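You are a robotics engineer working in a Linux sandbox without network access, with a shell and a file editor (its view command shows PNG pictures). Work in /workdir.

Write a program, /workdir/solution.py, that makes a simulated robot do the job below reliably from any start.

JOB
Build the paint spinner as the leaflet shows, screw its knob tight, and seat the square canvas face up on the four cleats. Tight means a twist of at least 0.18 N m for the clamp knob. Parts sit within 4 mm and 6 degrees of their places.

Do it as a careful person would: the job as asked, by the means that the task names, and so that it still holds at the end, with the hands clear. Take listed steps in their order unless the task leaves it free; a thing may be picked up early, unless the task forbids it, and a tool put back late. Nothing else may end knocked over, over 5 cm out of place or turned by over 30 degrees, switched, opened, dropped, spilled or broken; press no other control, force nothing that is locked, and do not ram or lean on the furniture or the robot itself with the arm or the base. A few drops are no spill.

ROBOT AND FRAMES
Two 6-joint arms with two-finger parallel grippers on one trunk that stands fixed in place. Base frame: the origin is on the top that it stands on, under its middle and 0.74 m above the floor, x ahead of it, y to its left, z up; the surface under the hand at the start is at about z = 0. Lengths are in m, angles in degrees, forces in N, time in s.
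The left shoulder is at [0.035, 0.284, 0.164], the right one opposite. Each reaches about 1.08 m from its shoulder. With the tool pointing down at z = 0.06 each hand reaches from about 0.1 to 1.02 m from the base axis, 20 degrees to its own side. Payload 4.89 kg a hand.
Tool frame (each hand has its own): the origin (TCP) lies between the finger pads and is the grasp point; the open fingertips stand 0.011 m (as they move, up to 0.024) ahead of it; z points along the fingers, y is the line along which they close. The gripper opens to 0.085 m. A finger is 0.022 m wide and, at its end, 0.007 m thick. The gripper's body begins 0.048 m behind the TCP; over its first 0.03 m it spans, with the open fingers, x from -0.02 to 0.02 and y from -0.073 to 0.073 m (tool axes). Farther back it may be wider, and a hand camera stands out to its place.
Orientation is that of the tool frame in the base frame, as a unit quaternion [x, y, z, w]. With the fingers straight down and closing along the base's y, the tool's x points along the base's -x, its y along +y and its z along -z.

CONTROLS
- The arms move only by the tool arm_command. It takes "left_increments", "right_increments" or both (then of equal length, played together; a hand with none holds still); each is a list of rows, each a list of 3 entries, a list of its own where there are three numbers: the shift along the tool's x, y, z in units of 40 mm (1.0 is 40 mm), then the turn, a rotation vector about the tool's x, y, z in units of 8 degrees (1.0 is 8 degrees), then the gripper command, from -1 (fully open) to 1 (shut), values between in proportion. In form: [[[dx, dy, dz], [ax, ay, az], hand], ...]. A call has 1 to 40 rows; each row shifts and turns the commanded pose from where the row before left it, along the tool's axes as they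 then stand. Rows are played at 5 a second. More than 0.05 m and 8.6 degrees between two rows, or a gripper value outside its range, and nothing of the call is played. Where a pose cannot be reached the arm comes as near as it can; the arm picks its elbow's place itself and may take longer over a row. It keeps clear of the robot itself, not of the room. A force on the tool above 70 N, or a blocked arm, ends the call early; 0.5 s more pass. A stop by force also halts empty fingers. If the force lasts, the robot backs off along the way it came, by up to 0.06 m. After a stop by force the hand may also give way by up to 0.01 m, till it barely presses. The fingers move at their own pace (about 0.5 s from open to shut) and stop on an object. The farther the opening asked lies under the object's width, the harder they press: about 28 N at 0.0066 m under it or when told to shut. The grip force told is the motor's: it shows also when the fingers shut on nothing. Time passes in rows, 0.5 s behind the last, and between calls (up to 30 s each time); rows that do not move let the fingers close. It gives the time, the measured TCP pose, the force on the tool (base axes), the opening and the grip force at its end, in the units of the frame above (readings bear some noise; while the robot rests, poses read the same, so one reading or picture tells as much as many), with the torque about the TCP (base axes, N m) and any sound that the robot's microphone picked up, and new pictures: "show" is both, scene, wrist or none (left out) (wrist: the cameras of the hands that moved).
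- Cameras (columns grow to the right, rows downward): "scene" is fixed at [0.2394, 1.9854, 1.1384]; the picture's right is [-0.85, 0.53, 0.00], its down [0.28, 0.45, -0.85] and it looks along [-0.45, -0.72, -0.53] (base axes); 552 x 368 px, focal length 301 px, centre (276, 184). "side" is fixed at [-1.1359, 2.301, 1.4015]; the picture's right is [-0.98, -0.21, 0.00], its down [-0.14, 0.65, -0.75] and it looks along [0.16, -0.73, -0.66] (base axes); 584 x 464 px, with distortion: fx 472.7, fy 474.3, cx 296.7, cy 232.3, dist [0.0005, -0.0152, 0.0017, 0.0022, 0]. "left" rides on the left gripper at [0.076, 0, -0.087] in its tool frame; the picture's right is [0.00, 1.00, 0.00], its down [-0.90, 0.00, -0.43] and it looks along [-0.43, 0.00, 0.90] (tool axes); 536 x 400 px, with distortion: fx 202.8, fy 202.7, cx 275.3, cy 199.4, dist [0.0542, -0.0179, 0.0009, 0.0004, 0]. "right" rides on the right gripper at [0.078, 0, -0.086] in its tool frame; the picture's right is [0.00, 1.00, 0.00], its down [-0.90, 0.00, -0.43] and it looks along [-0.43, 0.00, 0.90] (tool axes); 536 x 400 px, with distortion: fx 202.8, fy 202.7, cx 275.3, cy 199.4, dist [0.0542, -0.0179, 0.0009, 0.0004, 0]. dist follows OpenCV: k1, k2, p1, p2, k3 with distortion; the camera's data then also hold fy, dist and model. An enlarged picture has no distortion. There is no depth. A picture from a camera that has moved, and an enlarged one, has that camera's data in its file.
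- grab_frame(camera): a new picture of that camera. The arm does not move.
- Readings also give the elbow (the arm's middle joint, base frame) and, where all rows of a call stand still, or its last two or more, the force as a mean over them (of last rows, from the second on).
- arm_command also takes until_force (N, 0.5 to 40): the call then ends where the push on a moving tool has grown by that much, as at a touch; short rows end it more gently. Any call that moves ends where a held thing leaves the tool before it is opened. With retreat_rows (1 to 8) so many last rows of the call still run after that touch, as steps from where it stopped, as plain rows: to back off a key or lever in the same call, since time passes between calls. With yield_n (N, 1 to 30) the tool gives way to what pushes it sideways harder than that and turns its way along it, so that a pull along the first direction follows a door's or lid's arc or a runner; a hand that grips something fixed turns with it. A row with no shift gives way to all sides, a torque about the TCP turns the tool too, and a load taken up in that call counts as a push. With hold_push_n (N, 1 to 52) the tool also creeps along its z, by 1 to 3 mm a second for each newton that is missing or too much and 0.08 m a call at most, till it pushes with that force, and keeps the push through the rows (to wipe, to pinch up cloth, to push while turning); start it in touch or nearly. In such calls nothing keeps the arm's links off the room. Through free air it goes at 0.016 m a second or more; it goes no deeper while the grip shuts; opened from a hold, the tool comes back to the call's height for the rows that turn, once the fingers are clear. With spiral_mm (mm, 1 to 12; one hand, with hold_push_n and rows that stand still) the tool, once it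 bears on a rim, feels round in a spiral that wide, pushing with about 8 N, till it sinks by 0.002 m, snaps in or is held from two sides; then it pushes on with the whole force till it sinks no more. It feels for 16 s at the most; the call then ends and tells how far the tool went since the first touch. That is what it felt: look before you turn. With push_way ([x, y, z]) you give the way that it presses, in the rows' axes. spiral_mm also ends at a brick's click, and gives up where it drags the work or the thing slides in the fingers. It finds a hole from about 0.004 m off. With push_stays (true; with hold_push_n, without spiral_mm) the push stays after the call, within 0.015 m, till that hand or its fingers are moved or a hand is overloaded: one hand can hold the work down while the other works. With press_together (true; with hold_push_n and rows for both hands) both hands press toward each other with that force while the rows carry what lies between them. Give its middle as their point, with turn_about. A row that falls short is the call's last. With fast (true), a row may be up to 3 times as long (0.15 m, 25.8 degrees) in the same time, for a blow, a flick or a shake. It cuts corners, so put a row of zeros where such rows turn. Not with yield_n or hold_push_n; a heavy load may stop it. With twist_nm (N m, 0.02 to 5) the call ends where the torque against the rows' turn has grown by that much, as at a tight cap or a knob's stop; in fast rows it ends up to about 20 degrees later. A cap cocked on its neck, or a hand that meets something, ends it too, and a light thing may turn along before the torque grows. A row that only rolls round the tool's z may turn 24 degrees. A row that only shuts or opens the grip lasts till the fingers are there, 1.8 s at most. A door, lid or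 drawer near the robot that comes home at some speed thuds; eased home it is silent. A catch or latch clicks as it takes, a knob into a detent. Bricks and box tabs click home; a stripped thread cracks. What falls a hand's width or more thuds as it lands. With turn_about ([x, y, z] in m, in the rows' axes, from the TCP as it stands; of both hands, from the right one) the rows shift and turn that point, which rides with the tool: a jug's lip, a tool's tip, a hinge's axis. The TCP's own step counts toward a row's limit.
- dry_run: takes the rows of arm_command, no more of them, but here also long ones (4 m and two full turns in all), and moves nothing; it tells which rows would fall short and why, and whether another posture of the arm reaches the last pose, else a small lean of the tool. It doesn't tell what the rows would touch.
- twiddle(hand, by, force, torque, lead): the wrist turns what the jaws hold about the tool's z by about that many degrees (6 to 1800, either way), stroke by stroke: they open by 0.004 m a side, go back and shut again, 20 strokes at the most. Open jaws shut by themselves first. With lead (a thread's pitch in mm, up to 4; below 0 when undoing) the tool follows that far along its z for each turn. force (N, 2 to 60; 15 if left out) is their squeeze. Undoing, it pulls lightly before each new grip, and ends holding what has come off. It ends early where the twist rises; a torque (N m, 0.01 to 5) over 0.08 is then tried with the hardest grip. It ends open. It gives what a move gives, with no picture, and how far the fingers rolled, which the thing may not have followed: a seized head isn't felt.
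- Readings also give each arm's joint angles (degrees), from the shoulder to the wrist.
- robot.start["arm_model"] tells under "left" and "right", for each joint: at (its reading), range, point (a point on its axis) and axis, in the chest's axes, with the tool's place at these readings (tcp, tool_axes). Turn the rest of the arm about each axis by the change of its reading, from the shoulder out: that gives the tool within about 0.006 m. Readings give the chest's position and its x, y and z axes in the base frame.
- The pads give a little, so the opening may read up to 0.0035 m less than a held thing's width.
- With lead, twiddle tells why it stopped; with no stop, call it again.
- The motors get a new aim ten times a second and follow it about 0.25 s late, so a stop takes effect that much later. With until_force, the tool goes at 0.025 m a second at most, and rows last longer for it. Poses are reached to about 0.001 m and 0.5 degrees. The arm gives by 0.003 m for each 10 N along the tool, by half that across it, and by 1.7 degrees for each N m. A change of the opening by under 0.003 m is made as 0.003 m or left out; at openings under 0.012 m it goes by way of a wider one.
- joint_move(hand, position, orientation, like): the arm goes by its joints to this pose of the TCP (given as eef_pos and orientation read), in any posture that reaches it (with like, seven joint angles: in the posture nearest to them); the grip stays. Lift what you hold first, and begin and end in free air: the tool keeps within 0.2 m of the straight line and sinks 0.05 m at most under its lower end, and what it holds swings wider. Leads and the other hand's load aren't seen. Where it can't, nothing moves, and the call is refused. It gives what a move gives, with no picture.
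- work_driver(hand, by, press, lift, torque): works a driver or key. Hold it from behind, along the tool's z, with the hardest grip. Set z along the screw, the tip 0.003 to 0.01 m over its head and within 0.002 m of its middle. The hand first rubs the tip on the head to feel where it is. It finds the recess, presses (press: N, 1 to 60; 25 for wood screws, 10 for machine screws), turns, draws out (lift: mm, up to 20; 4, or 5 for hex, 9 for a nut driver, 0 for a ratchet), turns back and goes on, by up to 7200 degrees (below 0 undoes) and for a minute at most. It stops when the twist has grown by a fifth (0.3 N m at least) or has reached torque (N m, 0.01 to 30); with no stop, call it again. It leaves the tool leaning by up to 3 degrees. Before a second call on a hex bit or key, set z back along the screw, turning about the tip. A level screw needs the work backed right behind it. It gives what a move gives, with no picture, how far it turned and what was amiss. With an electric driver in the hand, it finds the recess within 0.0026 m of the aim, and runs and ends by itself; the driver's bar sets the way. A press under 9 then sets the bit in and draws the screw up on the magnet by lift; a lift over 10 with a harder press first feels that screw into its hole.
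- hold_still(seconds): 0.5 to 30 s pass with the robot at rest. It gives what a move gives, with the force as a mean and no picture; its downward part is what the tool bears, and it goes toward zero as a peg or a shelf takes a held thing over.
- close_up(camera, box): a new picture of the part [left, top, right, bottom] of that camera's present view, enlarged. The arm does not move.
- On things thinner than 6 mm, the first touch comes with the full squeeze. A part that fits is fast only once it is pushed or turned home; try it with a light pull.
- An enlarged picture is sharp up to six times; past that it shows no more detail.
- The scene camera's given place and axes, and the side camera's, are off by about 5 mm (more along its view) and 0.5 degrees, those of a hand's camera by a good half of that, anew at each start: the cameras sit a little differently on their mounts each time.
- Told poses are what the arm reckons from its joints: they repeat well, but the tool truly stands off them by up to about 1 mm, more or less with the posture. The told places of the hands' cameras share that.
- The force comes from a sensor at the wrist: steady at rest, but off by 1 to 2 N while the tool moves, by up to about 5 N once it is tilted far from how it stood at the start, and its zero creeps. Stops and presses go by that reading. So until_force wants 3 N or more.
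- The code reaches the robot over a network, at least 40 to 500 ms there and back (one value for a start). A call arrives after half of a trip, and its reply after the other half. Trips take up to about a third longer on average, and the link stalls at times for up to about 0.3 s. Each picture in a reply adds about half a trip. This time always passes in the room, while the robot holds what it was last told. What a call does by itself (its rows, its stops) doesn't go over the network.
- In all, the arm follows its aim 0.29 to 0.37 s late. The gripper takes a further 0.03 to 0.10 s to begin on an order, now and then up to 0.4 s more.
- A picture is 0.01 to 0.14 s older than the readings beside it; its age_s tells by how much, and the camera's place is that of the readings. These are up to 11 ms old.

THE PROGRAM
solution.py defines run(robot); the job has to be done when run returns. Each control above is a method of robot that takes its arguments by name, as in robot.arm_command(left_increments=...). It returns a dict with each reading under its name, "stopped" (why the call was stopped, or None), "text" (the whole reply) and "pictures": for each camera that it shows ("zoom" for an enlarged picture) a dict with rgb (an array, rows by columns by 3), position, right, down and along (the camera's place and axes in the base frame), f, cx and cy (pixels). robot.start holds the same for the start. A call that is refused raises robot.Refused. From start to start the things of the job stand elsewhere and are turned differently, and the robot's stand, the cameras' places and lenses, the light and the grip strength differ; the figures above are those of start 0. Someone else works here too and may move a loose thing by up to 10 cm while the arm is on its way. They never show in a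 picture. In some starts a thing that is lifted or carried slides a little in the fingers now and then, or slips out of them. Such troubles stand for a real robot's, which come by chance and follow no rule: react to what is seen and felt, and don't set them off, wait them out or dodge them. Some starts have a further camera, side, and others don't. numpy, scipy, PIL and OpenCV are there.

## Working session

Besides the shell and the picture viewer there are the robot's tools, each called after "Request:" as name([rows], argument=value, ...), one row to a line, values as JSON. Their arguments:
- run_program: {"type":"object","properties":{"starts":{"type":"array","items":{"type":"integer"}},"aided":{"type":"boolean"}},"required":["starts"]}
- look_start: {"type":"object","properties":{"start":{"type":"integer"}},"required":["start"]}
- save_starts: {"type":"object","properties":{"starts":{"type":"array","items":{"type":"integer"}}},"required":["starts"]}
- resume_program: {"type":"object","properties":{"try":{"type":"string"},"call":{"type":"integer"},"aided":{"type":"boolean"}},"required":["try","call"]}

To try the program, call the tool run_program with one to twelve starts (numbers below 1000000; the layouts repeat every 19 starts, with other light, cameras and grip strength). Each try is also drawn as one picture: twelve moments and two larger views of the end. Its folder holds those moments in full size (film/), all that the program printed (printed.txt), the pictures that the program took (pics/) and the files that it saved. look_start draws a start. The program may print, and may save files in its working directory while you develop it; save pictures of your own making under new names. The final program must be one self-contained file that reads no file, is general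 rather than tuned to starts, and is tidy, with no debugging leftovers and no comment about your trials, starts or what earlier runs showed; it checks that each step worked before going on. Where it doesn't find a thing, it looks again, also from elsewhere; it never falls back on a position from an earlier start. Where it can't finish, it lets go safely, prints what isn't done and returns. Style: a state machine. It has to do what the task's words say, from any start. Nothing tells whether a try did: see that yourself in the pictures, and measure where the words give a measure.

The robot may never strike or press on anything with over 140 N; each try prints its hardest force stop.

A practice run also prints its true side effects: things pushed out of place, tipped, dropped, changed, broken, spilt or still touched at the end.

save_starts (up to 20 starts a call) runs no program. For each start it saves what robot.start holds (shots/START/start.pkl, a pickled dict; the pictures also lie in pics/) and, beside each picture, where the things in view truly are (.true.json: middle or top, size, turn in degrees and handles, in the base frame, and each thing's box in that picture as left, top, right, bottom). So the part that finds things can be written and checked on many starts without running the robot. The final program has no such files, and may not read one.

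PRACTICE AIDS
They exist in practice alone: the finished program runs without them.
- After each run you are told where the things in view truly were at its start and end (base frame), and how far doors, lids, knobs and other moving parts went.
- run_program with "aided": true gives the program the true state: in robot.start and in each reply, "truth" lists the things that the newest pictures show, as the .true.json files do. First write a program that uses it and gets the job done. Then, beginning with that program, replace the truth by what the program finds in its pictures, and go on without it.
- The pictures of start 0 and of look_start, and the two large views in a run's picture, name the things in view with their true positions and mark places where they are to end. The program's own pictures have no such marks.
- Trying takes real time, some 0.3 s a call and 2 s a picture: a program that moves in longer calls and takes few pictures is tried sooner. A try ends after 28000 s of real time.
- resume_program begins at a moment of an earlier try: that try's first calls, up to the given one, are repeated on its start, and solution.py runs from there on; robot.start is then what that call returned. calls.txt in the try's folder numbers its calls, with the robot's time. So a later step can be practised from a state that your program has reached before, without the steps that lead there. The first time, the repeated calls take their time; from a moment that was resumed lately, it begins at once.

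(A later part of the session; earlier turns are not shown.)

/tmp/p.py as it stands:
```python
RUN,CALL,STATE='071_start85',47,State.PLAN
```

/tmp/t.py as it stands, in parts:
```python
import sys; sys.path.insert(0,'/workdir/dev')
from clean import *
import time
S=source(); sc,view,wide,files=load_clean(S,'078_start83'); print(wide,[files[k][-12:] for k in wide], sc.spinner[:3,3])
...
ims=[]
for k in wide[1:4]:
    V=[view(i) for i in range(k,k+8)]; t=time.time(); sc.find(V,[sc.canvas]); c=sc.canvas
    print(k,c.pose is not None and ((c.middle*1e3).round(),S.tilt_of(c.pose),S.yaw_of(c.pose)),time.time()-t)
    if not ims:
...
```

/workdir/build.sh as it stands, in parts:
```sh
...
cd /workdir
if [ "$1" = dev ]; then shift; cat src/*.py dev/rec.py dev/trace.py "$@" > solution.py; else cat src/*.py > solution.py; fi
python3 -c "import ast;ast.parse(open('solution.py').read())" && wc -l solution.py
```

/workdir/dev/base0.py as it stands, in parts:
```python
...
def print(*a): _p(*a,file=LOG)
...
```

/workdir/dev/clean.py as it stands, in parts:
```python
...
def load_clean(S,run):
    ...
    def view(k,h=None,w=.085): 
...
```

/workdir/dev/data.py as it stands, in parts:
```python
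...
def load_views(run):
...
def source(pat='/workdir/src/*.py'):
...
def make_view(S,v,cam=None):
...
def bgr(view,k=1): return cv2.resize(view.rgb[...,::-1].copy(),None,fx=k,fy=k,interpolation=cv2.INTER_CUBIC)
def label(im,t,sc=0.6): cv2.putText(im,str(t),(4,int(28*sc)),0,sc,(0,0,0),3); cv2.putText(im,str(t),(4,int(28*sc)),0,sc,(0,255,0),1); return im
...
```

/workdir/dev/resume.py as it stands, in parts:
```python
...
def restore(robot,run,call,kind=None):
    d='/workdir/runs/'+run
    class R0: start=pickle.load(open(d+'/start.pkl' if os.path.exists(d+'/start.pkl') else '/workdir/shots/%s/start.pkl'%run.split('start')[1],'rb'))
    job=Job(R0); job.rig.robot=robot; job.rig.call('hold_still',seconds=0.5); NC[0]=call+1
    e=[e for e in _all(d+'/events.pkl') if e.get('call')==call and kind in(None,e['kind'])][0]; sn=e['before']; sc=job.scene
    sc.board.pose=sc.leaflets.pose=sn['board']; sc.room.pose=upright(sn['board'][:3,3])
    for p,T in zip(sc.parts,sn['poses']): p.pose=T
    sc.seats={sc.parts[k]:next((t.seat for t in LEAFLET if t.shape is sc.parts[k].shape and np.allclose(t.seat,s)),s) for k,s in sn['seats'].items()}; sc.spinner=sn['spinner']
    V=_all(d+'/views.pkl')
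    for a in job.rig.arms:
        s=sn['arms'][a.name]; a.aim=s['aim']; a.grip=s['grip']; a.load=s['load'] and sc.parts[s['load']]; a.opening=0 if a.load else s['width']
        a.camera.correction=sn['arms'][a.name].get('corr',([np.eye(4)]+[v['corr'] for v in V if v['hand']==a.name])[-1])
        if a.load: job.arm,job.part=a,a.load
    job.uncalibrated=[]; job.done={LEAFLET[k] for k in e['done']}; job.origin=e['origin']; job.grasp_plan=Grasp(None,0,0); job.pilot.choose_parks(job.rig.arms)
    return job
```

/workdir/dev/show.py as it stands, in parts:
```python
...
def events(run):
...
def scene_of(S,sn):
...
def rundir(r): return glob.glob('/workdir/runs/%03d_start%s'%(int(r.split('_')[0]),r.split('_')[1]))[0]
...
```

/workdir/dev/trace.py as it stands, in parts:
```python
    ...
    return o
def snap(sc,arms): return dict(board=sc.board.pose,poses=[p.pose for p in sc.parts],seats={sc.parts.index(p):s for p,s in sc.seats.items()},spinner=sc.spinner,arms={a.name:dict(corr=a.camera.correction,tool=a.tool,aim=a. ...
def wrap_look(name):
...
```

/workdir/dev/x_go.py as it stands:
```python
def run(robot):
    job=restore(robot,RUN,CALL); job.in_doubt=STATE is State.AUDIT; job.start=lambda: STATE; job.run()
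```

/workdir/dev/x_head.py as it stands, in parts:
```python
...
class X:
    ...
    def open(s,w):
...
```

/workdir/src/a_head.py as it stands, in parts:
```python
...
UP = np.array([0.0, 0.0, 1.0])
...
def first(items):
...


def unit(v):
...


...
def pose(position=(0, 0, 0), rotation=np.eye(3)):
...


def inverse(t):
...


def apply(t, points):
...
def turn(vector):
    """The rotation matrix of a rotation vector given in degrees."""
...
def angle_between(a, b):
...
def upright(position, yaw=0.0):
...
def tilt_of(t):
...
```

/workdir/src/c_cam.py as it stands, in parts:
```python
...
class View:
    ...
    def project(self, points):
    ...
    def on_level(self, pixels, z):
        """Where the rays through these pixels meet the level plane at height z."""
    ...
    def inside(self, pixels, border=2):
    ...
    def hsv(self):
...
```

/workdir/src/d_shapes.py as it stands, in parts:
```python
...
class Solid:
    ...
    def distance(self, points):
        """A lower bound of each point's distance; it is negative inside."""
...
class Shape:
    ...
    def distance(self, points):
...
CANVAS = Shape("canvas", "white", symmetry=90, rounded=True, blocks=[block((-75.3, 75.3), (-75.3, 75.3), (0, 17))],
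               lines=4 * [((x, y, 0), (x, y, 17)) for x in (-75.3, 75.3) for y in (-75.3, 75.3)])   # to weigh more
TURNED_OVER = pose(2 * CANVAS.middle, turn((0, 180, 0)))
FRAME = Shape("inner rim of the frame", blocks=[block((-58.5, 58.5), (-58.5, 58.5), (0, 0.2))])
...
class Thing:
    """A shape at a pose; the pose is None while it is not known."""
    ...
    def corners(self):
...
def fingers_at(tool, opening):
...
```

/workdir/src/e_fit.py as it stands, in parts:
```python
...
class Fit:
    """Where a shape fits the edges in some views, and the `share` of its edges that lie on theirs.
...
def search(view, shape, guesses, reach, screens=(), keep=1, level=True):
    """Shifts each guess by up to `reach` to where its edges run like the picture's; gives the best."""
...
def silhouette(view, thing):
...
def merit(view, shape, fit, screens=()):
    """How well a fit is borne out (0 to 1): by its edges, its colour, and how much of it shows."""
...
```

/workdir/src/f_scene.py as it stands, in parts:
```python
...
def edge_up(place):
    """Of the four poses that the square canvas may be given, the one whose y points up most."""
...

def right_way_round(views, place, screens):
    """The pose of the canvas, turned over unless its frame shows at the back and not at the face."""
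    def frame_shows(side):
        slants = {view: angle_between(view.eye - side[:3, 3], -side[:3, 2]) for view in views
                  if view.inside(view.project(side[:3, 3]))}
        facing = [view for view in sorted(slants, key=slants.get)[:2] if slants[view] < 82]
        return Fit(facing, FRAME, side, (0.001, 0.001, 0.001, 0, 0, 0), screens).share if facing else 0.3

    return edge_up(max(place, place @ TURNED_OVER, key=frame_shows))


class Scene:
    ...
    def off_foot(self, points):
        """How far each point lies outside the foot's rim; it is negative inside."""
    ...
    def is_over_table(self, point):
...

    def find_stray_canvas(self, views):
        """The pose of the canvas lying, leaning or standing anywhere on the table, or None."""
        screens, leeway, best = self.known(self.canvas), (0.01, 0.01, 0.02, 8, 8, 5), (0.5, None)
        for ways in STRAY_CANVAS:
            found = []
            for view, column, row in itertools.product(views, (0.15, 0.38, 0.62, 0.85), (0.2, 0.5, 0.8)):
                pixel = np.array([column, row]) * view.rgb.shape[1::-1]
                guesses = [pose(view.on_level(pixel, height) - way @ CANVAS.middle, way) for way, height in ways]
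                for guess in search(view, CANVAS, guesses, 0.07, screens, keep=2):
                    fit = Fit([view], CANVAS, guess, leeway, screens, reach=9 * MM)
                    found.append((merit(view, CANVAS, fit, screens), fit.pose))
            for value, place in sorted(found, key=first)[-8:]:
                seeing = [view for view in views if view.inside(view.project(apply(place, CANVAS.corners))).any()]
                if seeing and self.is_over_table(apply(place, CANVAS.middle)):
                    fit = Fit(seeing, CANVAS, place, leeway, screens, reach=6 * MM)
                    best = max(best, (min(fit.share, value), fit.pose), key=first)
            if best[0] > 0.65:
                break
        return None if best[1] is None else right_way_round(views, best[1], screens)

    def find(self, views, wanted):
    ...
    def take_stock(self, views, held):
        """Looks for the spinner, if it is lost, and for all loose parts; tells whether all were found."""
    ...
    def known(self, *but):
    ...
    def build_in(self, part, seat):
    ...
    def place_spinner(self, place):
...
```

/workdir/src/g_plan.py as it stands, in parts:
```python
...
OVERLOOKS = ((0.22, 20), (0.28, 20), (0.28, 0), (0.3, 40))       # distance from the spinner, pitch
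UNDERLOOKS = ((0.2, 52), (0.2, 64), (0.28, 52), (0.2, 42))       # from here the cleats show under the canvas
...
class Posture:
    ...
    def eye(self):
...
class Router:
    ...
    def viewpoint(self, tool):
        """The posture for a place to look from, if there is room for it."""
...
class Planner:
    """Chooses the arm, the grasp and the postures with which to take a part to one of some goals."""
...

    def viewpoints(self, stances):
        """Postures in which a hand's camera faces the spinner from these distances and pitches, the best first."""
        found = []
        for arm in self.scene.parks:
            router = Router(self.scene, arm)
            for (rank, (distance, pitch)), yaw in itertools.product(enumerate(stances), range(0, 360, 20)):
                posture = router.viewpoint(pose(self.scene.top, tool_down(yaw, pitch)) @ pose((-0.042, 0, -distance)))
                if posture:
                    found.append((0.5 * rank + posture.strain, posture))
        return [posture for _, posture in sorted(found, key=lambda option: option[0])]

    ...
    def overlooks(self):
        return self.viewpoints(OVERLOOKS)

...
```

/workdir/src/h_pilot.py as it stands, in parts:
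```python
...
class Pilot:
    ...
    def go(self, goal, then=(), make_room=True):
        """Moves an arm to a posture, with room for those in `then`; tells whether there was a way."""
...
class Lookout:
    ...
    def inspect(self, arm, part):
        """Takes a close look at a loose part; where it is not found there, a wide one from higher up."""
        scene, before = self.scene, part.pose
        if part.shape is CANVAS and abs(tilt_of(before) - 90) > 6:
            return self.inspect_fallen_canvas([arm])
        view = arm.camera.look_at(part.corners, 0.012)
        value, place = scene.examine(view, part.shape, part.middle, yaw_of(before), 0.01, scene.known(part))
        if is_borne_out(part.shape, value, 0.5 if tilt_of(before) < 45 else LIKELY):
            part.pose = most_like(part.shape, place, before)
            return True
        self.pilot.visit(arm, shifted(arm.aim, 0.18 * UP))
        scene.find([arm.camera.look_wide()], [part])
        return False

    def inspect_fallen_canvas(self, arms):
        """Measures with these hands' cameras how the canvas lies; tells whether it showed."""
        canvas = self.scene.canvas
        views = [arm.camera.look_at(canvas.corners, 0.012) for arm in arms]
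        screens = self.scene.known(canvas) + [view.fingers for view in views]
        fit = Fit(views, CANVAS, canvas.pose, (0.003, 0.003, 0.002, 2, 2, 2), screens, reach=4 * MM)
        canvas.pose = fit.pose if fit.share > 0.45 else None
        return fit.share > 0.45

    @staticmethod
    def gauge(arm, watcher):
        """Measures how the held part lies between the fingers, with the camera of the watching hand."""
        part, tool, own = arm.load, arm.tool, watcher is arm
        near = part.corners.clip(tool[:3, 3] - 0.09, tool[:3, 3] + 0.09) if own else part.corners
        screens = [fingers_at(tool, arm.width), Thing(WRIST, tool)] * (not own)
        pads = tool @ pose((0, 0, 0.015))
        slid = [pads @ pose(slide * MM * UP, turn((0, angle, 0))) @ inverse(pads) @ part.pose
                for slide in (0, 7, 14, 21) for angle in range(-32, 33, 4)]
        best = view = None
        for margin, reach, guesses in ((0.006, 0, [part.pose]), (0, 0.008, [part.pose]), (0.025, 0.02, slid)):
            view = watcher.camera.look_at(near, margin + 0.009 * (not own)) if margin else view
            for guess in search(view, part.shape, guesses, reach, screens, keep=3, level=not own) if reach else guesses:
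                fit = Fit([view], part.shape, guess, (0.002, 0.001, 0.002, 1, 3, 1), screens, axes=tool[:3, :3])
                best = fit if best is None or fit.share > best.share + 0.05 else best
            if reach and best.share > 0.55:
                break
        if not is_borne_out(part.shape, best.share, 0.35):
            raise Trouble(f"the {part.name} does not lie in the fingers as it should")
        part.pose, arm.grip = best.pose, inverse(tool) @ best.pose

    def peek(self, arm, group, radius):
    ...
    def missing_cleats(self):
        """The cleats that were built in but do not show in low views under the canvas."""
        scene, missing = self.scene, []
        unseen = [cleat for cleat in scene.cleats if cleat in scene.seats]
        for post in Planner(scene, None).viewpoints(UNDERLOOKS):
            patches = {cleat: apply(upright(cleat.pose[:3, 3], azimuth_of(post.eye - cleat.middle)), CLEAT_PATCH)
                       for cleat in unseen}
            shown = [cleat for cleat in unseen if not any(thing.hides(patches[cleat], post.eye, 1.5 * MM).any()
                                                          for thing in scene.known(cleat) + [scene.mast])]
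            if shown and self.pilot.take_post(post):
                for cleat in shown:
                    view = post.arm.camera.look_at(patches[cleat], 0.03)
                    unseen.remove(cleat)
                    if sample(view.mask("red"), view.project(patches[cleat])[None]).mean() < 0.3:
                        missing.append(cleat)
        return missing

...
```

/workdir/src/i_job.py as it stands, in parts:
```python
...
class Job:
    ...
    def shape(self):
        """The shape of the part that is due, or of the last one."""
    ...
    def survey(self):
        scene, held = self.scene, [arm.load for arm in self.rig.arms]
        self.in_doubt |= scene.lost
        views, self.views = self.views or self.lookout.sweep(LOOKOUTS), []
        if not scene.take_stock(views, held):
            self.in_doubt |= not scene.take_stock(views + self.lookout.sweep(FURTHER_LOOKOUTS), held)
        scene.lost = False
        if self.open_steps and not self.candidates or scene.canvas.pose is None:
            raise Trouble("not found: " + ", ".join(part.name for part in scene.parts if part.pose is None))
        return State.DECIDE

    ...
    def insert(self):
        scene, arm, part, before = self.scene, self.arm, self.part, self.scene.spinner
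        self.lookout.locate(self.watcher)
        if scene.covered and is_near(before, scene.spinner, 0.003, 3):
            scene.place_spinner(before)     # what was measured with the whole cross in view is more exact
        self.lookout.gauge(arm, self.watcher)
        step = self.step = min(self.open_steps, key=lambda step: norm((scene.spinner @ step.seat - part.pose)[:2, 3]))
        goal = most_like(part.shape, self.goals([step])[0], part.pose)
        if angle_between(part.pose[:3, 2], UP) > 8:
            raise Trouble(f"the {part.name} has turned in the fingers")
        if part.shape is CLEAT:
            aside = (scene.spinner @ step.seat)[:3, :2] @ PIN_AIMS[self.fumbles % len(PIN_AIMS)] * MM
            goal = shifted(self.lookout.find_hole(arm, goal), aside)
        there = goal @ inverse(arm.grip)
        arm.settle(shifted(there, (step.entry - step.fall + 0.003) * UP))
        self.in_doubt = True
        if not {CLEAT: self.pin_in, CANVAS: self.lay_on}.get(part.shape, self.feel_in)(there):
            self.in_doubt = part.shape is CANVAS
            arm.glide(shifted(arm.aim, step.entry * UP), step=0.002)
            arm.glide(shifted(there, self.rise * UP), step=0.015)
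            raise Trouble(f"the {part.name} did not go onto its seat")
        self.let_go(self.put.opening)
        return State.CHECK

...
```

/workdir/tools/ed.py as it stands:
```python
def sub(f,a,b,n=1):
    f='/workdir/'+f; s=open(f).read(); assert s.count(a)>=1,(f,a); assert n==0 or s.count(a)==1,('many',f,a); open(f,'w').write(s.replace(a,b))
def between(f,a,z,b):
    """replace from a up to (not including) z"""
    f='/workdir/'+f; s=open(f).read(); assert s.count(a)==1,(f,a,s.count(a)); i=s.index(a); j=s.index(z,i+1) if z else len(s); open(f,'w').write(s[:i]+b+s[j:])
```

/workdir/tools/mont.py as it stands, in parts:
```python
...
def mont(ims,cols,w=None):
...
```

View /tmp/m.png

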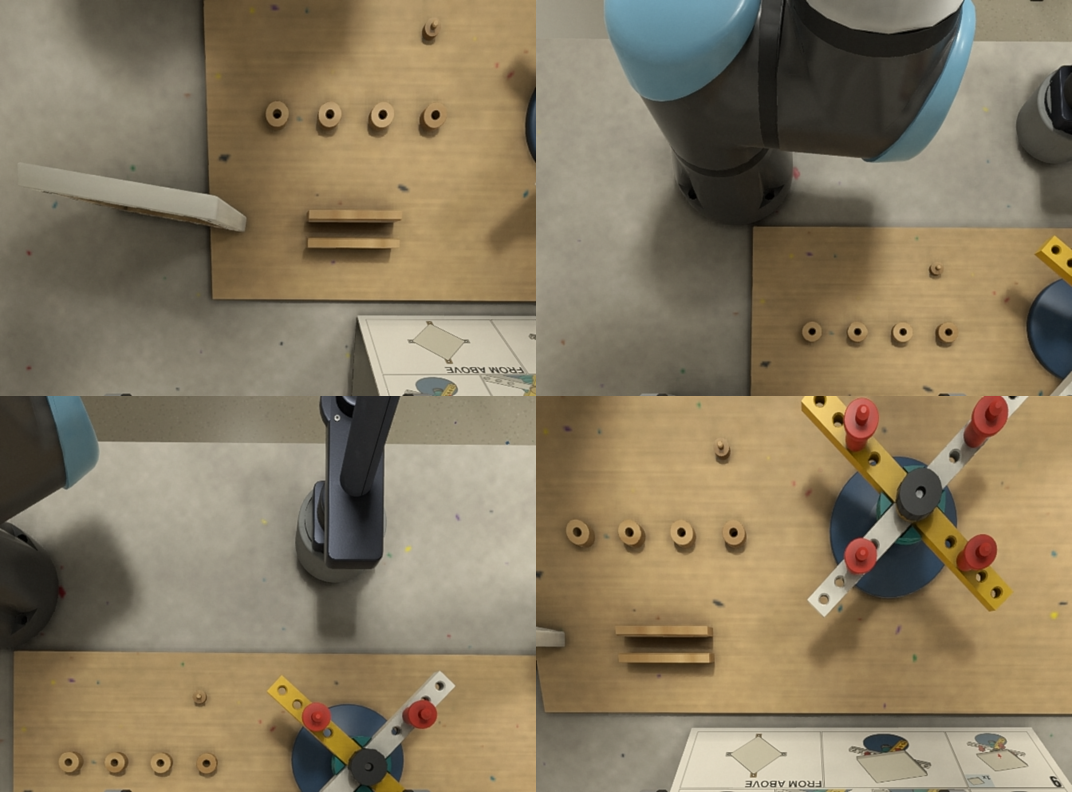

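```bash
cd /workdir; sed -n 171,185p src/d_shapes.py; grep -n "class Thing" -A32 src/d_shapes.py; cat dev/t_stray.py; cat > /tmp/t2.py <<'E'
import sys; sys.path.insert(0,'/workdir/dev')
from clean import *
import time,itertools
S=source(); sc,view,wide,files=load_clean(S,'078_start83')
sc.place_spinner(S.upright(sc.spinner[:3,3],-44))
steps=[s for s in S.LEAFLET if s.words!='start the knob on the stud'][:-1]
for p,s in zip(sc.parts[1:],steps): sc.build_in(p,s.seat)
V=[view(i) for i in range(97,105)]; screens=sc.known(sc.canvas); leeway=(0.01,0.01,0.02,8,8,5)
R=S.turn((0,0,-90))@S.turn((90,0,0))
for roll in(0,5,-5):
  P=S.turn((roll,0,0))@R; P=S.pose(np.array([.372,-.435,.082])-P@S.CANVAS.middle,P)
  f=S.Fit([V[4]],S.CANVAS,P,leeway,screens,reach=9*S.MM); print(roll,f.share,S.merit(V[4],S.CANVAS,f,screens),S.apply(f.pose,S.CANVAS.middle),S.tilt_of(f.pose),S.angle_between(f.pose[:3,1],S.UP))
area=S.silhouette(V[4],S.Thing(S.CANVAS,f.pose)); print(np.percentile(V[4].hsv[area>0],[10,50,90],axis=0))
for ways in S.STRAY_CANVAS:
    found=[]
    for (i,v),c,r in itertools.product(enumerate(V),(0.15,0.38,0.62,0.85),(0.2,0.5,0.8)):
        px=np.array([c,r])*v.rgb.shape[1::-1]
        g=[S.pose(v.on_level(px,h)-w@S.CANVAS.middle,w) for w,h in ways]
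        for g in S.search(v,S.CANVAS,g,.07,screens,keep=2):
            f=S.Fit([v],S.CANVAS,g,leeway,screens,reach=9*S.MM); found.append((round(S.merit(v,S.CANVAS,f,screens),2),round(f.share,2),i,(S.apply(f.pose,S.CANVAS.middle)*1e3).round().tolist(),round(S.tilt_of(f.pose))))
    for x in sorted(found)[-10:]: print(x)
    print()
E
export OMP_NUM_THREADS=1 OPENBLAS_NUM_THREADS=1; python3 /tmp/t2.py
```

```text
BOARD = Shape("board", blocks=[block((-165, 165), (-410, 410), (0, 9))], bulk=BUSHES.solids
              + [lathe([(6, 9), (6, 34)], (-100, 290), 8), lathe([(11, 9), (11, 17), (3, 28)], (-110, -180), 8)]
              + [block((x, x + 8), (-300, -200), (9, 34)) for x in (67.5, 94.5)])
LEAFLETS = Shape("leaflets", bulk=[prism([(168, 0), (168, 8), (345, 270), (385, 270), (385, 0)], (-275, 760), axis=1)])
ROOM = Shape("room", bulk=[block((-450, 400), (-800, 900), (-500, 0)), block((375, 900), (-1500, 1500), (0, 1500)),
                           block((-1200, 900), (-1300, -745), (0, 1500))])
MAST = Shape("camera mast", bulk=[lathe([(48, 0), (48, 45), (35, 95)], sides=12),
                                  block((-75, 88), (-32, 32), (90, 135)),
                                  prism([(-22, 100), (28, 100), (-90, 950), (-150, 950)], (-24, 24), axis=1)])


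@functools.cache
def finger_shape(opening):
    """The fingers and the palm in the tool frame, opened to so many whole millimetres."""
    half, tip = opening / 2, fingertip_reach(opening * MM) / MM
201:class Thing:
202-    """A shape at a pose; the pose is None while it is not known."""
203-
204-    def __init__(self, shape, place=None):
205-        self.shape, self.name, self.pose = shape, shape.name, place
206-
207-    @property
208-    def middle(self):
209-        return apply(self.pose, self.shape.middle)
210-
211-    @property
212-    def corners(self):
213-        return apply(self.pose, self.shape.corners)
214-
215-    def hides(self, points, eye, grown=0.7 * MM):
216-        back = inverse(self.pose)
217-        return self.shape.hides(apply(back, points), apply(back, eye), grown)
218-
219-    def distance(self, points):
220-        return self.shape.distance(apply(inverse(self.pose), points))
221-
222-
223-class Group:
224-    """Things that keep their places to each other, to be fitted as one shape."""
225-
226-    def __init__(self, things):
227-        self.things, self.middle = things, things[0].middle
228-
229-    def outline(self, eye):
230-        pieces = []
231-        for thing in self.things:
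232-            points, tangents = thing.shape.outline(apply(inverse(thing.pose), eye))
233-            piece = np.c_[apply(thing.pose, points), tangents @ thing.pose[:3, :3].T]
import sys,time; sys.path.insert(0,'/workdir/dev')
from show import *
S=source(); ims=[]
for a in sys.argv[1:]:
    run,k=a.split(':'); R=load_views(rundir(run)); e=[e for e in events(rundir(run)) if e['kind']=='sweep' and e['v0']>=int(k)][0]
    V=[make_view(S,R[i]) for i in range(e['v0'],e['v1'])]; sc=scene_of(S,e['before']); sc.canvas.pose=None; t=time.time(); sc.find_canvas(V)
    T=[t for v in V for t in v.rec['truth'] if t['name']=='square canvas'][0]; P=sc.canvas.pose
    print(a,len(V),'%.1fs'%(time.time()-t),T['centre'],T['tilt'],T['yaw'],'->',None if P is None else (((sc.canvas.middle-T['centre'])*1e3).round(1),round(S.tilt_of(P),1),round(S.yaw_of(P)),round(S.Fit(V,S.CANVAS,P,(1e-4,)*3+(.1,)*3,sc.known(sc.canvas)).share,2),round(S.Fit(V,S.FRAME,P,(1e-3,)*3+(0,)*3,sc.known(sc.canvas)).share,2)))
    v=min(V,key=lambda v:S.norm(v.project(np.array(T['centre']))-np.array(v.rgb.shape[1::-1])/2)); im=bgr(v)
    if P is not None: draw_outline(S,im,v,S.CANVAS,P); draw_outline(S,im,v,S.FRAME,P,(255,0,0))
    ims.append(label(im,a))
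cv2.imwrite('/tmp/m.png',mont(ims,min(3,len(ims)),440))
0 0.7867624274815834 0.7867624274815834 [ 0.3755 -0.4314  0.1125] 87.97294971754195 3.5659038598665735
5 0.8433556318321106 0.8433556318321106 [ 0.3721 -0.4353  0.0804] 89.21312144440925 5.0155840202869655
-5 0.6264450700951125 0.6264450700951125 [ 0.373  -0.4228  0.1028] 86.93609346690194 5.002121186313145
[[36.9604  0.1218  0.4966]
 [39.9236  0.1323  0.6109]
 [41.3487  0.1995  0.6592]]
(0.49, 0.53, 0, [547.0, 149.0, 68.0], 12)
(0.5, 0.5, 4, [301.0, -454.0, 113.0], 24)
(0.51, 0.56, 0, [556.0, 400.0, 41.0], 5)
(0.52, 0.52, 0, [550.0, 248.0, 22.0], 7)
(0.55, 0.55, 5, [264.0, -457.0, 130.0], 9)
(0.56, 0.56, 0, [316.0, 480.0, 110.0], 12)
(0.56, 0.58, 4, [542.0, -159.0, 58.0], 13)
(0.57, 0.6, 0, [558.0, 425.0, 16.0], 8)
(0.59, 0.59, 0, [539.0, 145.0, 51.0], 15)
(0.76, 0.76, 0, [553.0, 541.0, 19.0], 8)

(0.54, 0.54, 0, [488.0, 129.0, 112.0], 93)
(0.58, 0.64, 4, [545.0, -168.0, 73.0], 42)
(0.59, 0.59, 0, [315.0, 419.0, 79.0], 78)
(0.59, 0.59, 0, [315.0, 419.0, 79.0], 102)
(0.63, 0.63, 3, [481.0, 165.0, 92.0], 84)
(0.63, 0.63, 3, [481.0, 165.0, 92.0], 96)
(0.7, 0.75, 0, [541.0, 266.0, 68.0], 46)
(0.79, 0.85, 0, [541.0, 267.0, 70.0], 46)
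(0.83, 0.83, 4, [371.0, -437.0, 66.0], 90)
(0.83, 0.83, 4, [371.0, -437.0, 66.0], 90)
```

```bash
cd /workdir; PYTHONPATH=tools python3 - <<'E'
from ed import sub
sub('src/f_scene.py','''    def find_stray_canvas(self, views):''','''    def could_hold_canvas(self, place):
        """Whether a canvas so placed is over the table, outside the leaflets, and borne by table or spinner."""
        canvas = Thing(CANVAS, place)
        borne = canvas.corners[:, 2].min() < 0.035 or self.off_foot(canvas.middle) < 0.16
        return borne and self.is_over_table(canvas.middle) and self.leaflets.distance([canvas.middle])[0] > 0

    def find_stray_canvas(self, views):''')
sub('src/f_scene.py','''                    found.append((merit(view, CANVAS, fit, screens), fit.pose))
''','''                    if self.could_hold_canvas(fit.pose):
                        found.append((merit(view, CANVAS, fit, screens), fit.pose))
''')
sub('src/f_scene.py','''                if seeing and self.is_over_table(apply(place, CANVAS.middle)):
''','''                if seeing:
''')
sub('src/i_job.py','''        if not scene.take_stock(views, held):
''','''        if self.setbacks > 2 or not scene.take_stock(views, held):
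''')
sub('src/h_pilot.py','abs(tilt_of(before) - 90) > 6','angle_between(before[:3, 1], UP) > 2.5')
E
export OMP_NUM_THREADS=1 OPENBLAS_NUM_THREADS=1
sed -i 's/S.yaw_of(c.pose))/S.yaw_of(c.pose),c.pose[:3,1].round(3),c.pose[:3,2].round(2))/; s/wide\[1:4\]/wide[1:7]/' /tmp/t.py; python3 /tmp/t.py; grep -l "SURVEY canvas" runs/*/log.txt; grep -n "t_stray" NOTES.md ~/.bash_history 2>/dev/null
```

```text
[0, 97, 110, 118, 126, 134, 142, 150, 158, 166, 174, 182, 190] ['006_zoom.png', '398_zoom.png', '428_zoom.png', '452_zoom.png', '474_zoom.png', '497_zoom.png', '520_zoom.png', '543_zoom.png', '565_zoom.png', '588_zoom.png', '611_zoom.png', '633_zoom.png', '656_zoom.png'] [0.2699 0.0146 0.009 ]
97 (array([ 372., -435.,   83.]), 89.13553521925904, -99.58484322622074, array([ 0.001, -0.085,  0.996]), array([-0.99,  0.17,  0.02])) 29.193428993225098
110 (array([ 373., -431.,   88.]), 92.46636904909073, 78.65135057465419, array([ 0.036, -0.038,  0.999]), array([ 0.98, -0.2 , -0.04])) 29.389292240142822
118 (array([ 372., -434.,   83.]), 90.85486684169481, 80.30123575073551, array([ 0.001, -0.084,  0.996]), array([ 0.99, -0.17, -0.01])) 29.38496446609497
126 (array([ 373., -434.,   84.]), 89.09924043964374, -99.70927434277463, array([ 0.002, -0.084,  0.996]), array([-0.99,  0.17,  0.02])) 29.542364358901978
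134 (array([ 371., -435.,   73.]), 89.48305333691972, -99.76684856878236, array([-0.006, -0.086,  0.996]), array([-0.99,  0.17,  0.01])) 29.134926795959473
142 (array([ 372., -435.,   83.]), 90.88237600071028, 80.3910425011085, array([ 0.001, -0.086,  0.996]), array([ 0.99, -0.17, -0.02])) 28.886467218399048
runs/036_start1/log.txt
runs/041_start10/log.txt
runs/042_start19/log.txt
runs/042_start27/log.txt
runs/042_start29/log.txt
runs/054_start32/log.txt
runs/062_start32/log.txt
runs/063_start19/log.txt
runs/064_start19/log.txt
runs/069_start43/log.txt
runs/069_start49/log.txt
```

```bash
cd /workdir; PYTHONPATH=tools python3 - <<'E'
from ed import sub
sub('src/f_scene.py','''    """The pose of the canvas, turned over unless its frame shows at the back and not at the face."""
    def frame_shows(side):
        slants = {view: angle_between(view.eye - side[:3, 3], -side[:3, 2]) for view in views
                  if view.inside(view.project(side[:3, 3]))}
        facing = [view for view in sorted(slants, key=slants.get)[:2] if slants[view] < 82]
        return Fit(facing, FRAME, side, (0.001, 0.001, 0.001, 0, 0, 0), screens).share if facing else 0.3

    return edge_up(max(place, place @ TURNED_OVER, key=frame_shows))
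''','''    """The pose of the canvas, turned over unless its frame shows at the back and not at the face."""
    def frame_shows(side):
        behind = views_from_behind(views, side)[:2]
        return Fit(behind, FRAME, side, (0.001, 0.001, 0.001, 0, 0, 0), screens).share if behind else 0.3

    return max(place, place @ TURNED_OVER, key=frame_shows)
''')
sub('src/f_scene.py','''def right_way_round(''','''def views_from_behind(views, place):
    """The views that show the back of a canvas so placed, the least slanting first."""
    slants = {view: angle_between(view.eye - place[:3, 3], -place[:3, 2]) for view in views
              if view.inside(view.project(place[:3, 3]))}
    return [view for view in sorted(slants, key=slants.get) if slants[view] < 74]


def right_way_round(''')
sub('src/f_scene.py','''        return None if best[1] is None else right_way_round(views, best[1], screens)
''','''        place = best[1]
        if place is None or not views_from_behind(views, place) + views_from_behind(views, place @ TURNED_OVER):
            return None     # seen only edge on, its face can't be told from its back
        return edge_up(right_way_round(views, place, screens))
''')
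sub('src/h_pilot.py','''        part.pose, arm.grip = best.pose, inverse(tool) @ best.pose
''','''        part.pose = right_way_round([view], best.pose, screens) if part.shape is CANVAS and not own else best.pose
        arm.grip = inverse(tool) @ part.pose
''')
sub('src/i_job.py','has turned in the fingers','does not lie right way up in the fingers')
E
cat > dev/t_face.py <<'E'
import sys; sys.path.insert(0,'/workdir/dev')
from show import *
S=source(); out=[]
for d in sorted(sum((glob.glob('/workdir/runs/%s_*'%r) for r in sys.argv[1:]),[])):
    R=load_views(d)
    for e in events(d):
        if e['kind']=='gauge' and e['part']==11 and e['share']>.35:
            v=make_view(S,R[e['v1']-1]); P=e['after']['poses'][11]; a=[a for a in e['after']['arms'].values() if a['load']][0]
            if S.tilt_of(P)>20: continue
            scr=[S.fingers_at(a['tool'],a['width']),S.Thing(S.WRIST,a['tool'])]
            out.append((round(S.Fit([v],S.FRAME,P@S.TURNED_OVER,(1e-3,)*3+(0,)*3,scr).share,2),round(S.angle_between(v.eye-P[:3,3],P[:3,2])),d[-11:]))
print(len(out),sorted(out)[-8:],np.median([o[0] for o in out]))
E
export OMP_NUM_THREADS=1 OPENBLAS_NUM_THREADS=1; python3 dev/t_face.py 054 069 070 071 > /tmp/f 2>&1 &
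for r in 041_start10 042_start19 042_start27 042_start29 054_start32 062_start32 063_start19 064_start19 069_start43 069_start49; do v=$(awk '/SURVEY canvas/{print last; exit} match($0,/ v[0-9]+/){last=substr($0,RSTART+2,RLENGTH-2)}' runs/$r/log.txt); echo -n "${r:1:2}_${r#*start}:${v:-0} "; done > /tmp/args; cat /tmp/args; for a in $(cat /tmp/args); do python3 dev/t_stray.py $a 2>&1 | tail -1; done; wait; cat /tmp/f
```

```text
41_10:45 42_19:105 42_27:100 42_29:99 54_32:99 62_32:0 63_19:0 64_19:0 69_43:107 69_49:113 41_10:45 8 0.1s [0.44, -0.239, 0.085] 90 -91.0 -> (array([-0.2, -1.4,  0.3]), 90.1, -90, 0.8, 0.26)
42_19:105 8 8.8s [0.418, -0.044, 0.127] 6 13.0 -> (array([0.1, 0.4, 0.4]), 5.8, 103, 0.87, 0.0)
42_27:100 8 8.7s [0.288, -0.078, 0.028] 173 -96.0 -> (array([-0.7,  0.1,  2.4]), 174.1, -6, 0.85, 0.76)
42_29:99 8 9.0s [0.412, -0.066, 0.111] 13 70.0 -> (array([-0.5,  0.3,  0.3]), 13.3, 70, 0.91, 0.0)
54_32:99 8 8.6s [0.306, -0.179, 0.03] 179 -96.0 -> (array([-0.2,  0.2,  1.4]), 178.0, -96, 0.87, 0.67)
62_32:0 8 8.6s [0.306, -0.179, 0.03] 179 -96.0 -> (array([-0.3,  0. ,  1.4]), 178.0, -96, 0.85, 0.68)
63_19:0 8 8.1s [0.418, -0.044, 0.127] 6 13.0 -> (array([0.1, 0.4, 0.6]), 5.8, 103, 0.89, 0.0)
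64_19:0 8 8.2s [0.418, -0.044, 0.127] 6 13.0 -> (array([0.1, 0.4, 0.8]), 5.8, 103, 0.86, 0.0)
69_43:107 8 0.1s [0.39, -0.235, 0.085] 90 -90.0 -> (array([ 0.9,  0.4, -0.1]), 90.0, -90, 0.79, 0.76)
69_49:113 8 8.7s [0.308, -0.276, 0.035] 173 -80.0 -> (array([-0.4,  1.6,  0.6]), 173.7, 100, 0.91, 0.8)
42 [(0.0, 50, '070_start61'), (0.0, 50, '070_start64'), (0.0, 50, '070_start65'), (0.0, 50, '071_start72'), (0.0, 51, '054_start34'), (0.0, 51, '069_start53'), (0.01, 50, '071_start68'), (0.02, 29, '069_start51')] 0.0
```

Request:
save_starts(starts=[83])

```text
shots/83: start.pkl, pics/000_scene.true.json, pics/000_right.true.json, pics/000_left.true.json, pics/000_side.true.json
```

```bash
cd /workdir; mkdir -p dev/fake/078_start83; cat > /tmp/t3.py <<'E'
import sys; sys.path.insert(0,'/workdir/dev')
from clean import *
S=source(); sc,view,wide,files=load_clean(S,'078_start83')
sc.place_spinner(S.upright(sc.spinner[:3,3],-43))
steps=[s for s in S.LEAFLET if s.words!='start the knob on the stud'][:-1]
for p,s in zip(sc.parts[1:],steps): sc.build_in(p,s.seat)
sc.canvas.pose=None
sn=dict(board=sc.board.pose,poses=[p.pose for p in sc.parts],seats={sc.parts.index(p):s for p,s in sc.seats.items()},spinner=sc.spinner,arms={h:dict(corr=view(0,h).camera.correction,gains=view(0,h).camera.gains,aim=None,width=None,load=None,grip=None) for h in('left','right')})
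pickle.dump(dict(kind='AUDIT',call=349,done=list(range(11)),origin=None,before=sn),open('/workdir/dev/fake/078_start83/events.pkl','wb')); open('/workdir/dev/fake/078_start83/views.pkl','wb')
E
python3 /tmp/t3.py; PYTHONPATH=tools python3 - <<'E'
from ed import sub
sub('dev/resume.py',"s=sn['arms'][a.name]; a.aim=s['aim'];","s=sn['arms'][a.name]; a.camera.gains=s.get('gains',np.ones(3)); s['width']=a.width if s['width'] is None else s['width']; a.aim=a.tool if s['aim'] is None else s['aim'];")
sub('dev/trace.py',"dict(corr=a.camera.correction,","dict(gains=a.camera.gains,corr=a.camera.correction,")
E
echo "RUN,CALL,STATE='../dev/fake/078_start83',349,State.AUDIT" > /tmp/p.py; ./build.sh dev dev/resume.py /tmp/p.py dev/x_go.py
```

```text
2686 solution.py
```

Request:
resume_program(try="078_start83", call=349)

```text
start 83: the program ran to its end; ended at 2203 s after 607 calls; force stops 0; side effects: none; picture: runs/080_start83/film.png
truly, at the start (base frame, m): spinner foot middle [0.27, 0.015, 0.037], turned -90.0 degrees; thrust bearing middle [0.124, 0.295, 0.009], turned -46.0 degrees; spinner hub middle [0.156, 0.205, 0.039], turned -168.0 degrees; lower arm middle [0.295, 0.28, 0.015], turned -90.0 degrees; upper arm middle [0.38, 0.264, 0.015], turned 101.0 degrees; brass washer middle [0.195, -0.165, 0.019], turned -90.0 degrees; canvas cleat middle [0.398, 0.038, 0.033], turned 103.0 degrees; canvas cleat middle [0.294, -0.375, 0.033], turned -101.0 degrees; canvas cleat middle [0.465, -0.29, 0.033], turned -68.0 degrees; canvas cleat middle [0.321, -0.241, 0.033], turned -100.0 degrees; square canvas middle [0.39, -0.235, 0.085], turned -90.0 degrees; clamp knob middle [-0.01, -0.121, 0.008], turned 108.0 degrees; mailer leaflet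 middle [0.574, 0.535, 0.133], turned -90.0 degrees; spinner leaflet middle [0.585, -0.008, 0.133], turned -90.0 degrees; spinner board middle [0.305, 0.015, 0.017], turned -90.0 degrees
truly, at the end (base frame, m): spinner foot middle [0.27, 0.015, 0.037], turned -90.0 degrees; thrust bearing middle [0.27, 0.015, 0.038], turned -149.0 degrees; spinner hub middle [0.27, 0.015, 0.073], turned -133.0 degrees; lower arm middle [0.27, 0.015, 0.081], turned -44.0 degrees; upper arm middle [0.269, 0.015, 0.081], turned -132.0 degrees; brass washer middle [0.27, 0.015, 0.089], turned -55.0 degrees; canvas cleat middle [0.316, 0.067, 0.1], turned 71.0 degrees; canvas cleat middle [0.219, 0.063, 0.1], turned -77.0 degrees; canvas cleat middle [0.319, -0.033, 0.1], turned -62.0 degrees; canvas cleat middle [0.223, -0.037, 0.1], turned -99.0 degrees; square canvas middle [0.372, -0.435, 0.082], turned 90.0 degrees; clamp knob middle [0.27, 0.015, 0.099], turned 68.0 degrees
SURVEY: not found: canvas
SURVEY: not found: canvas
SURVEY: not found: canvas
SURVEY: not found: canvas
SURVEY: not found: canvas
SURVEY: not found: canvas
SURVEY: not found: canvas
SURVEY: not found: canvas
SURVEY: not found: canvas
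SURVEY: not found: canvas
SURVEY: not found: canvas
SURVEY: not found: canvas
SURVEY: not found: canvas
Not done: seat the canvas
```

```bash
cd /workdir; cut -c1-220 runs/079_start83/log.txt | grep -v "^  *\(fit\|feel\)" | head -60
```

```text
cut: runs/079_start83/log.txt: No such file or directory
```

```bash
cd /workdir; head -8 runs/080_start83/log.txt | cut -c1-160; cat > /tmp/t4.py <<'E'
import sys,time,itertools; sys.path.insert(0,'/workdir/dev')
from show import *
S=source(); d=rundir('80_83'); R=load_views(d); E=[e for e in events(d) if e['kind']=='sweep']
V=[make_view(S,R[i]) for i in range(E[0]['v0'],E[1]['v1'])]; sc=scene_of(S,E[0]['before']); screens=sc.known(sc.canvas)
P=S.turn((0,0,-9.6))@S.turn((4.9,0,0))@S.turn((0,0,-90))@S.turn((90,0,0)); P=S.pose(np.array([.372,-.435,.082])-P@S.CANVAS.middle,P)
ims=[]
for i,v in enumerate(V):
    if v.inside(v.project(S.apply(P,S.CANVAS.corners))).any():
        f=S.Fit([v],S.CANVAS,P,(0.01,0.01,0.02,8,8,5),screens,reach=9*S.MM)
        print(i,v.eye.round(2),v.project(P[:3,3]).round(),'slant %.0f share %.2f merit %.2f'%(S.angle_between(v.eye-P[:3,3],-P[:3,2]),f.share,S.merit(v,S.CANVAS,f,screens)),[round(S.Fit([v],S.FRAME,p,(1e-3,)*3+(0,)*3,screens).share,2) for p in(P,P@S.TURNED_OVER)]); ims.append(label(bgr(v),str(i)))
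print(len(V)); cv2.imwrite('/tmp/m.png',mont(ims,3,400))
E
export OMP_NUM_THREADS=1 OPENBLAS_NUM_THREADS=1; python3 /tmp/t4.py
```

```text
  #1 hold_st right {'seconds': 0.5} [0.365, -0.4134, 0.5247] F [0.0, -0.2, -0.1] w 0.0364  
AUDIT canvas #350 t768 cpu1
    is_seated v0 sh 0.14 False canvas None 
SURVEY canvas #352 t772 cpu1
TROUBLE survey not found: canvas
RECOVER canvas #396 t871 cpu97
AUDIT canvas #396 t871 cpu97
    is_seated v19 sh 0.21 False canvas None 
4 [ 0.42 -0.33  0.44] [153. 213.] slant 87 share 0.74 merit 0.74 [0.89, 0.37]
5 [ 0.32 -0.33  0.45] [161. 426.] slant 102 share 0.00 merit 0.00 [0.0, 0.0]
7 [ 0.4  -0.08  0.44] [-109.  234.] slant 95 share 0.99 merit 0.31 [0.0, 0.0]
13 [ 0.44 -0.2   0.42] [-59.  30.] slant 87 share 0.92 merit 0.58 [0.87, 0.26]
14 [ 0.43 -0.5   0.42] [346. 103.] slant 81 share 0.97 merit 0.97 [0.85, 0.22]
15 [ 0.31 -0.52  0.44] [348. 338.] slant 98 share 0.98 merit 0.98 [0.41, 0.3]
16 [ 0.2  -0.2   0.44] [ 46. 440.] slant 118 share 0.13 merit 0.01 [0.0, 0.0]
18
```

View /tmp/m.png

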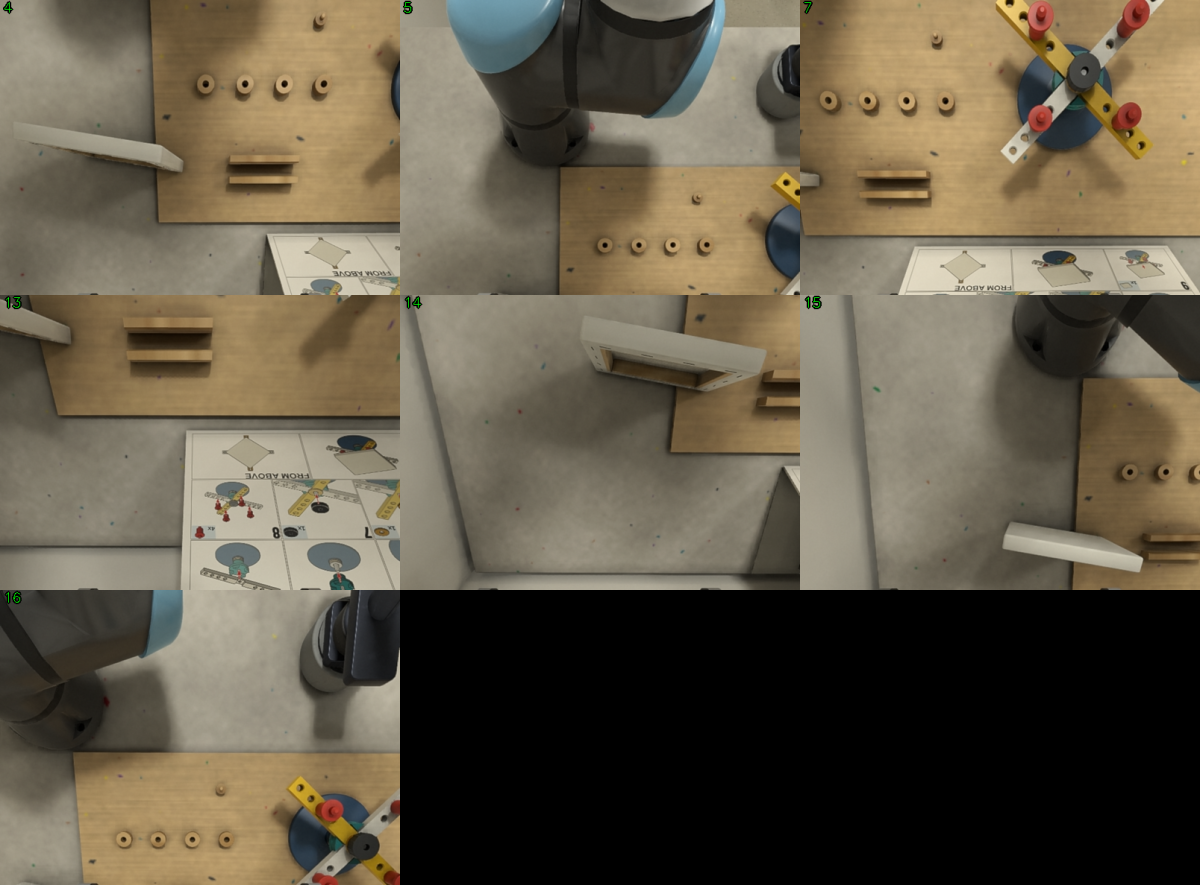

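```bash
cd /workdir; PYTHONPATH=tools python3 - <<'E'
from ed import sub
sub('src/f_scene.py','''def views_from_behind(views, place):
    """The views that show the back of a canvas so placed, the least slanting first."""
    slants = {view: angle_between(view.eye - place[:3, 3], -place[:3, 2]) for view in views
              if view.inside(view.project(place[:3, 3]))}
    return [view for view in sorted(slants, key=slants.get) if slants[view] < 74]


''','')
sub('src/f_scene.py','''        behind = views_from_behind(views, side)[:2]
        return Fit(behind, FRAME, side, (0.001, 0.001, 0.001, 0, 0, 0), screens).share if behind else 0.3
''','''        slants = {view: angle_between(view.eye - side[:3, 3], -side[:3, 2]) for view in views
                  if view.inside(view.project(side[:3, 3]))}
        facing = [view for view in sorted(slants, key=slants.get)[:2] if slants[view] < 78]
        return Fit(facing, FRAME, side, (0.001, 0.001, 0.001, 0, 0, 0), screens).share if facing else 0.3
''')
sub('src/f_scene.py','''        place = best[1]
        if place is None or not views_from_behind(views, place) + views_from_behind(views, place @ TURNED_OVER):
            return None     # seen only edge on, its face can't be told from its back
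        return edge_up(right_way_round(views, place, screens))
''','''        return None if best[1] is None else edge_up(right_way_round(views, best[1], screens))
''')
sub('src/h_pilot.py','''        canvas.pose = fit.pose if fit.share > 0.45 else None
        return fit.share > 0.45
''','''        canvas.pose = right_way_round(views, fit.pose, screens) if fit.share > 0.45 else None
        return fit.share > 0.45

    def inspect_standing_canvas(self):
        """Looks at the canvas from the side, as from above its face can't be told from its back."""
        canvas = self.scene.canvas
        for post in Planner(self.scene, None).viewpoints(canvas.middle, OVERLOOKS):
            if abs(unit(post.eye - canvas.middle) @ canvas.pose[:3, 2]) > 0.5 and self.pilot.go(post):
                self.inspect_fallen_canvas([post.arm])
                return
''')
sub('src/h_pilot.py','viewpoints(UNDERLOOKS)','viewpoints(scene.top, UNDERLOOKS)')
sub('src/g_plan.py','''    def viewpoints(self, stances):
        """Postures in which a hand's camera faces the spinner from these distances and pitches, the best first."""''','''    def viewpoints(self, point, stances):
        """Postures in which a hand's camera faces the point from these distances and pitches, the best first."""''')
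sub('src/g_plan.py','router.viewpoint(pose(self.scene.top, ','router.viewpoint(pose(point, ')
sub('src/g_plan.py','self.viewpoints(OVERLOOKS)','self.viewpoints(self.scene.top, OVERLOOKS)')
sub('src/i_job.py','''        scene.lost = False
        if self.open_steps and not''','''        scene.lost = False
        if scene.canvas in self.candidates and not self.holding and abs(tilt_of(scene.canvas.pose) - 90) < 20:
            self.lookout.inspect_standing_canvas()
        if self.open_steps and not''')
E
grep -n "viewpoints(" dev/*.py | head -3; awk 'length>120' src/*.py; ./build.sh dev dev/resume.py /tmp/p.py dev/x_go.py
```

```text
2688 solution.py
```

Request:
resume_program(try="078_start83", call=349)

```text
start 83: the program ran to its end; ended at 924 s after 76 calls; force stops 0; side effects: none; picture: runs/081_start83/film.png
truly, at the start (base frame, m): spinner foot middle [0.27, 0.015, 0.037], turned -90.0 degrees; thrust bearing middle [0.124, 0.295, 0.009], turned -46.0 degrees; spinner hub middle [0.156, 0.205, 0.039], turned -168.0 degrees; lower arm middle [0.295, 0.28, 0.015], turned -90.0 degrees; upper arm middle [0.38, 0.264, 0.015], turned 101.0 degrees; brass washer middle [0.195, -0.165, 0.019], turned -90.0 degrees; canvas cleat middle [0.398, 0.038, 0.033], turned 103.0 degrees; canvas cleat middle [0.294, -0.375, 0.033], turned -101.0 degrees; canvas cleat middle [0.465, -0.29, 0.033], turned -68.0 degrees; canvas cleat middle [0.321, -0.241, 0.033], turned -100.0 degrees; square canvas middle [0.39, -0.235, 0.085], turned -90.0 degrees; clamp knob middle [-0.01, -0.121, 0.008], turned 108.0 degrees; mailer leaflet middle [0.574, 0.535, 0.133], turned -90.0 degrees; spinner leaflet middle [0.585, -0.008, 0.133], turned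 -90.0 degrees; spinner board middle [0.305, 0.015, 0.017], turned -90.0 degrees
truly, at the end (base frame, m): spinner foot middle [0.27, 0.015, 0.037], turned -90.0 degrees; thrust bearing middle [0.27, 0.015, 0.038], turned -148.0 degrees; spinner hub middle [0.27, 0.015, 0.073], turned -133.0 degrees; lower arm middle [0.27, 0.015, 0.081], turned -44.0 degrees; upper arm middle [0.269, 0.015, 0.081], turned -132.0 degrees; canvas cleat middle [0.316, 0.067, 0.1], turned 71.0 degrees; canvas cleat middle [0.219, 0.062, 0.1], turned -77.0 degrees; canvas cleat middle [0.319, -0.032, 0.1], turned -62.0 degrees; canvas cleat middle [0.224, -0.036, 0.1], turned -100.0 degrees; square canvas middle [0.271, 0.015, 0.122], turned 93.0 degrees; clamp knob middle [0.27, 0.015, 0.099], turned 69.0 degrees
The spinner is built, its knob is tight and the canvas is seated.
```

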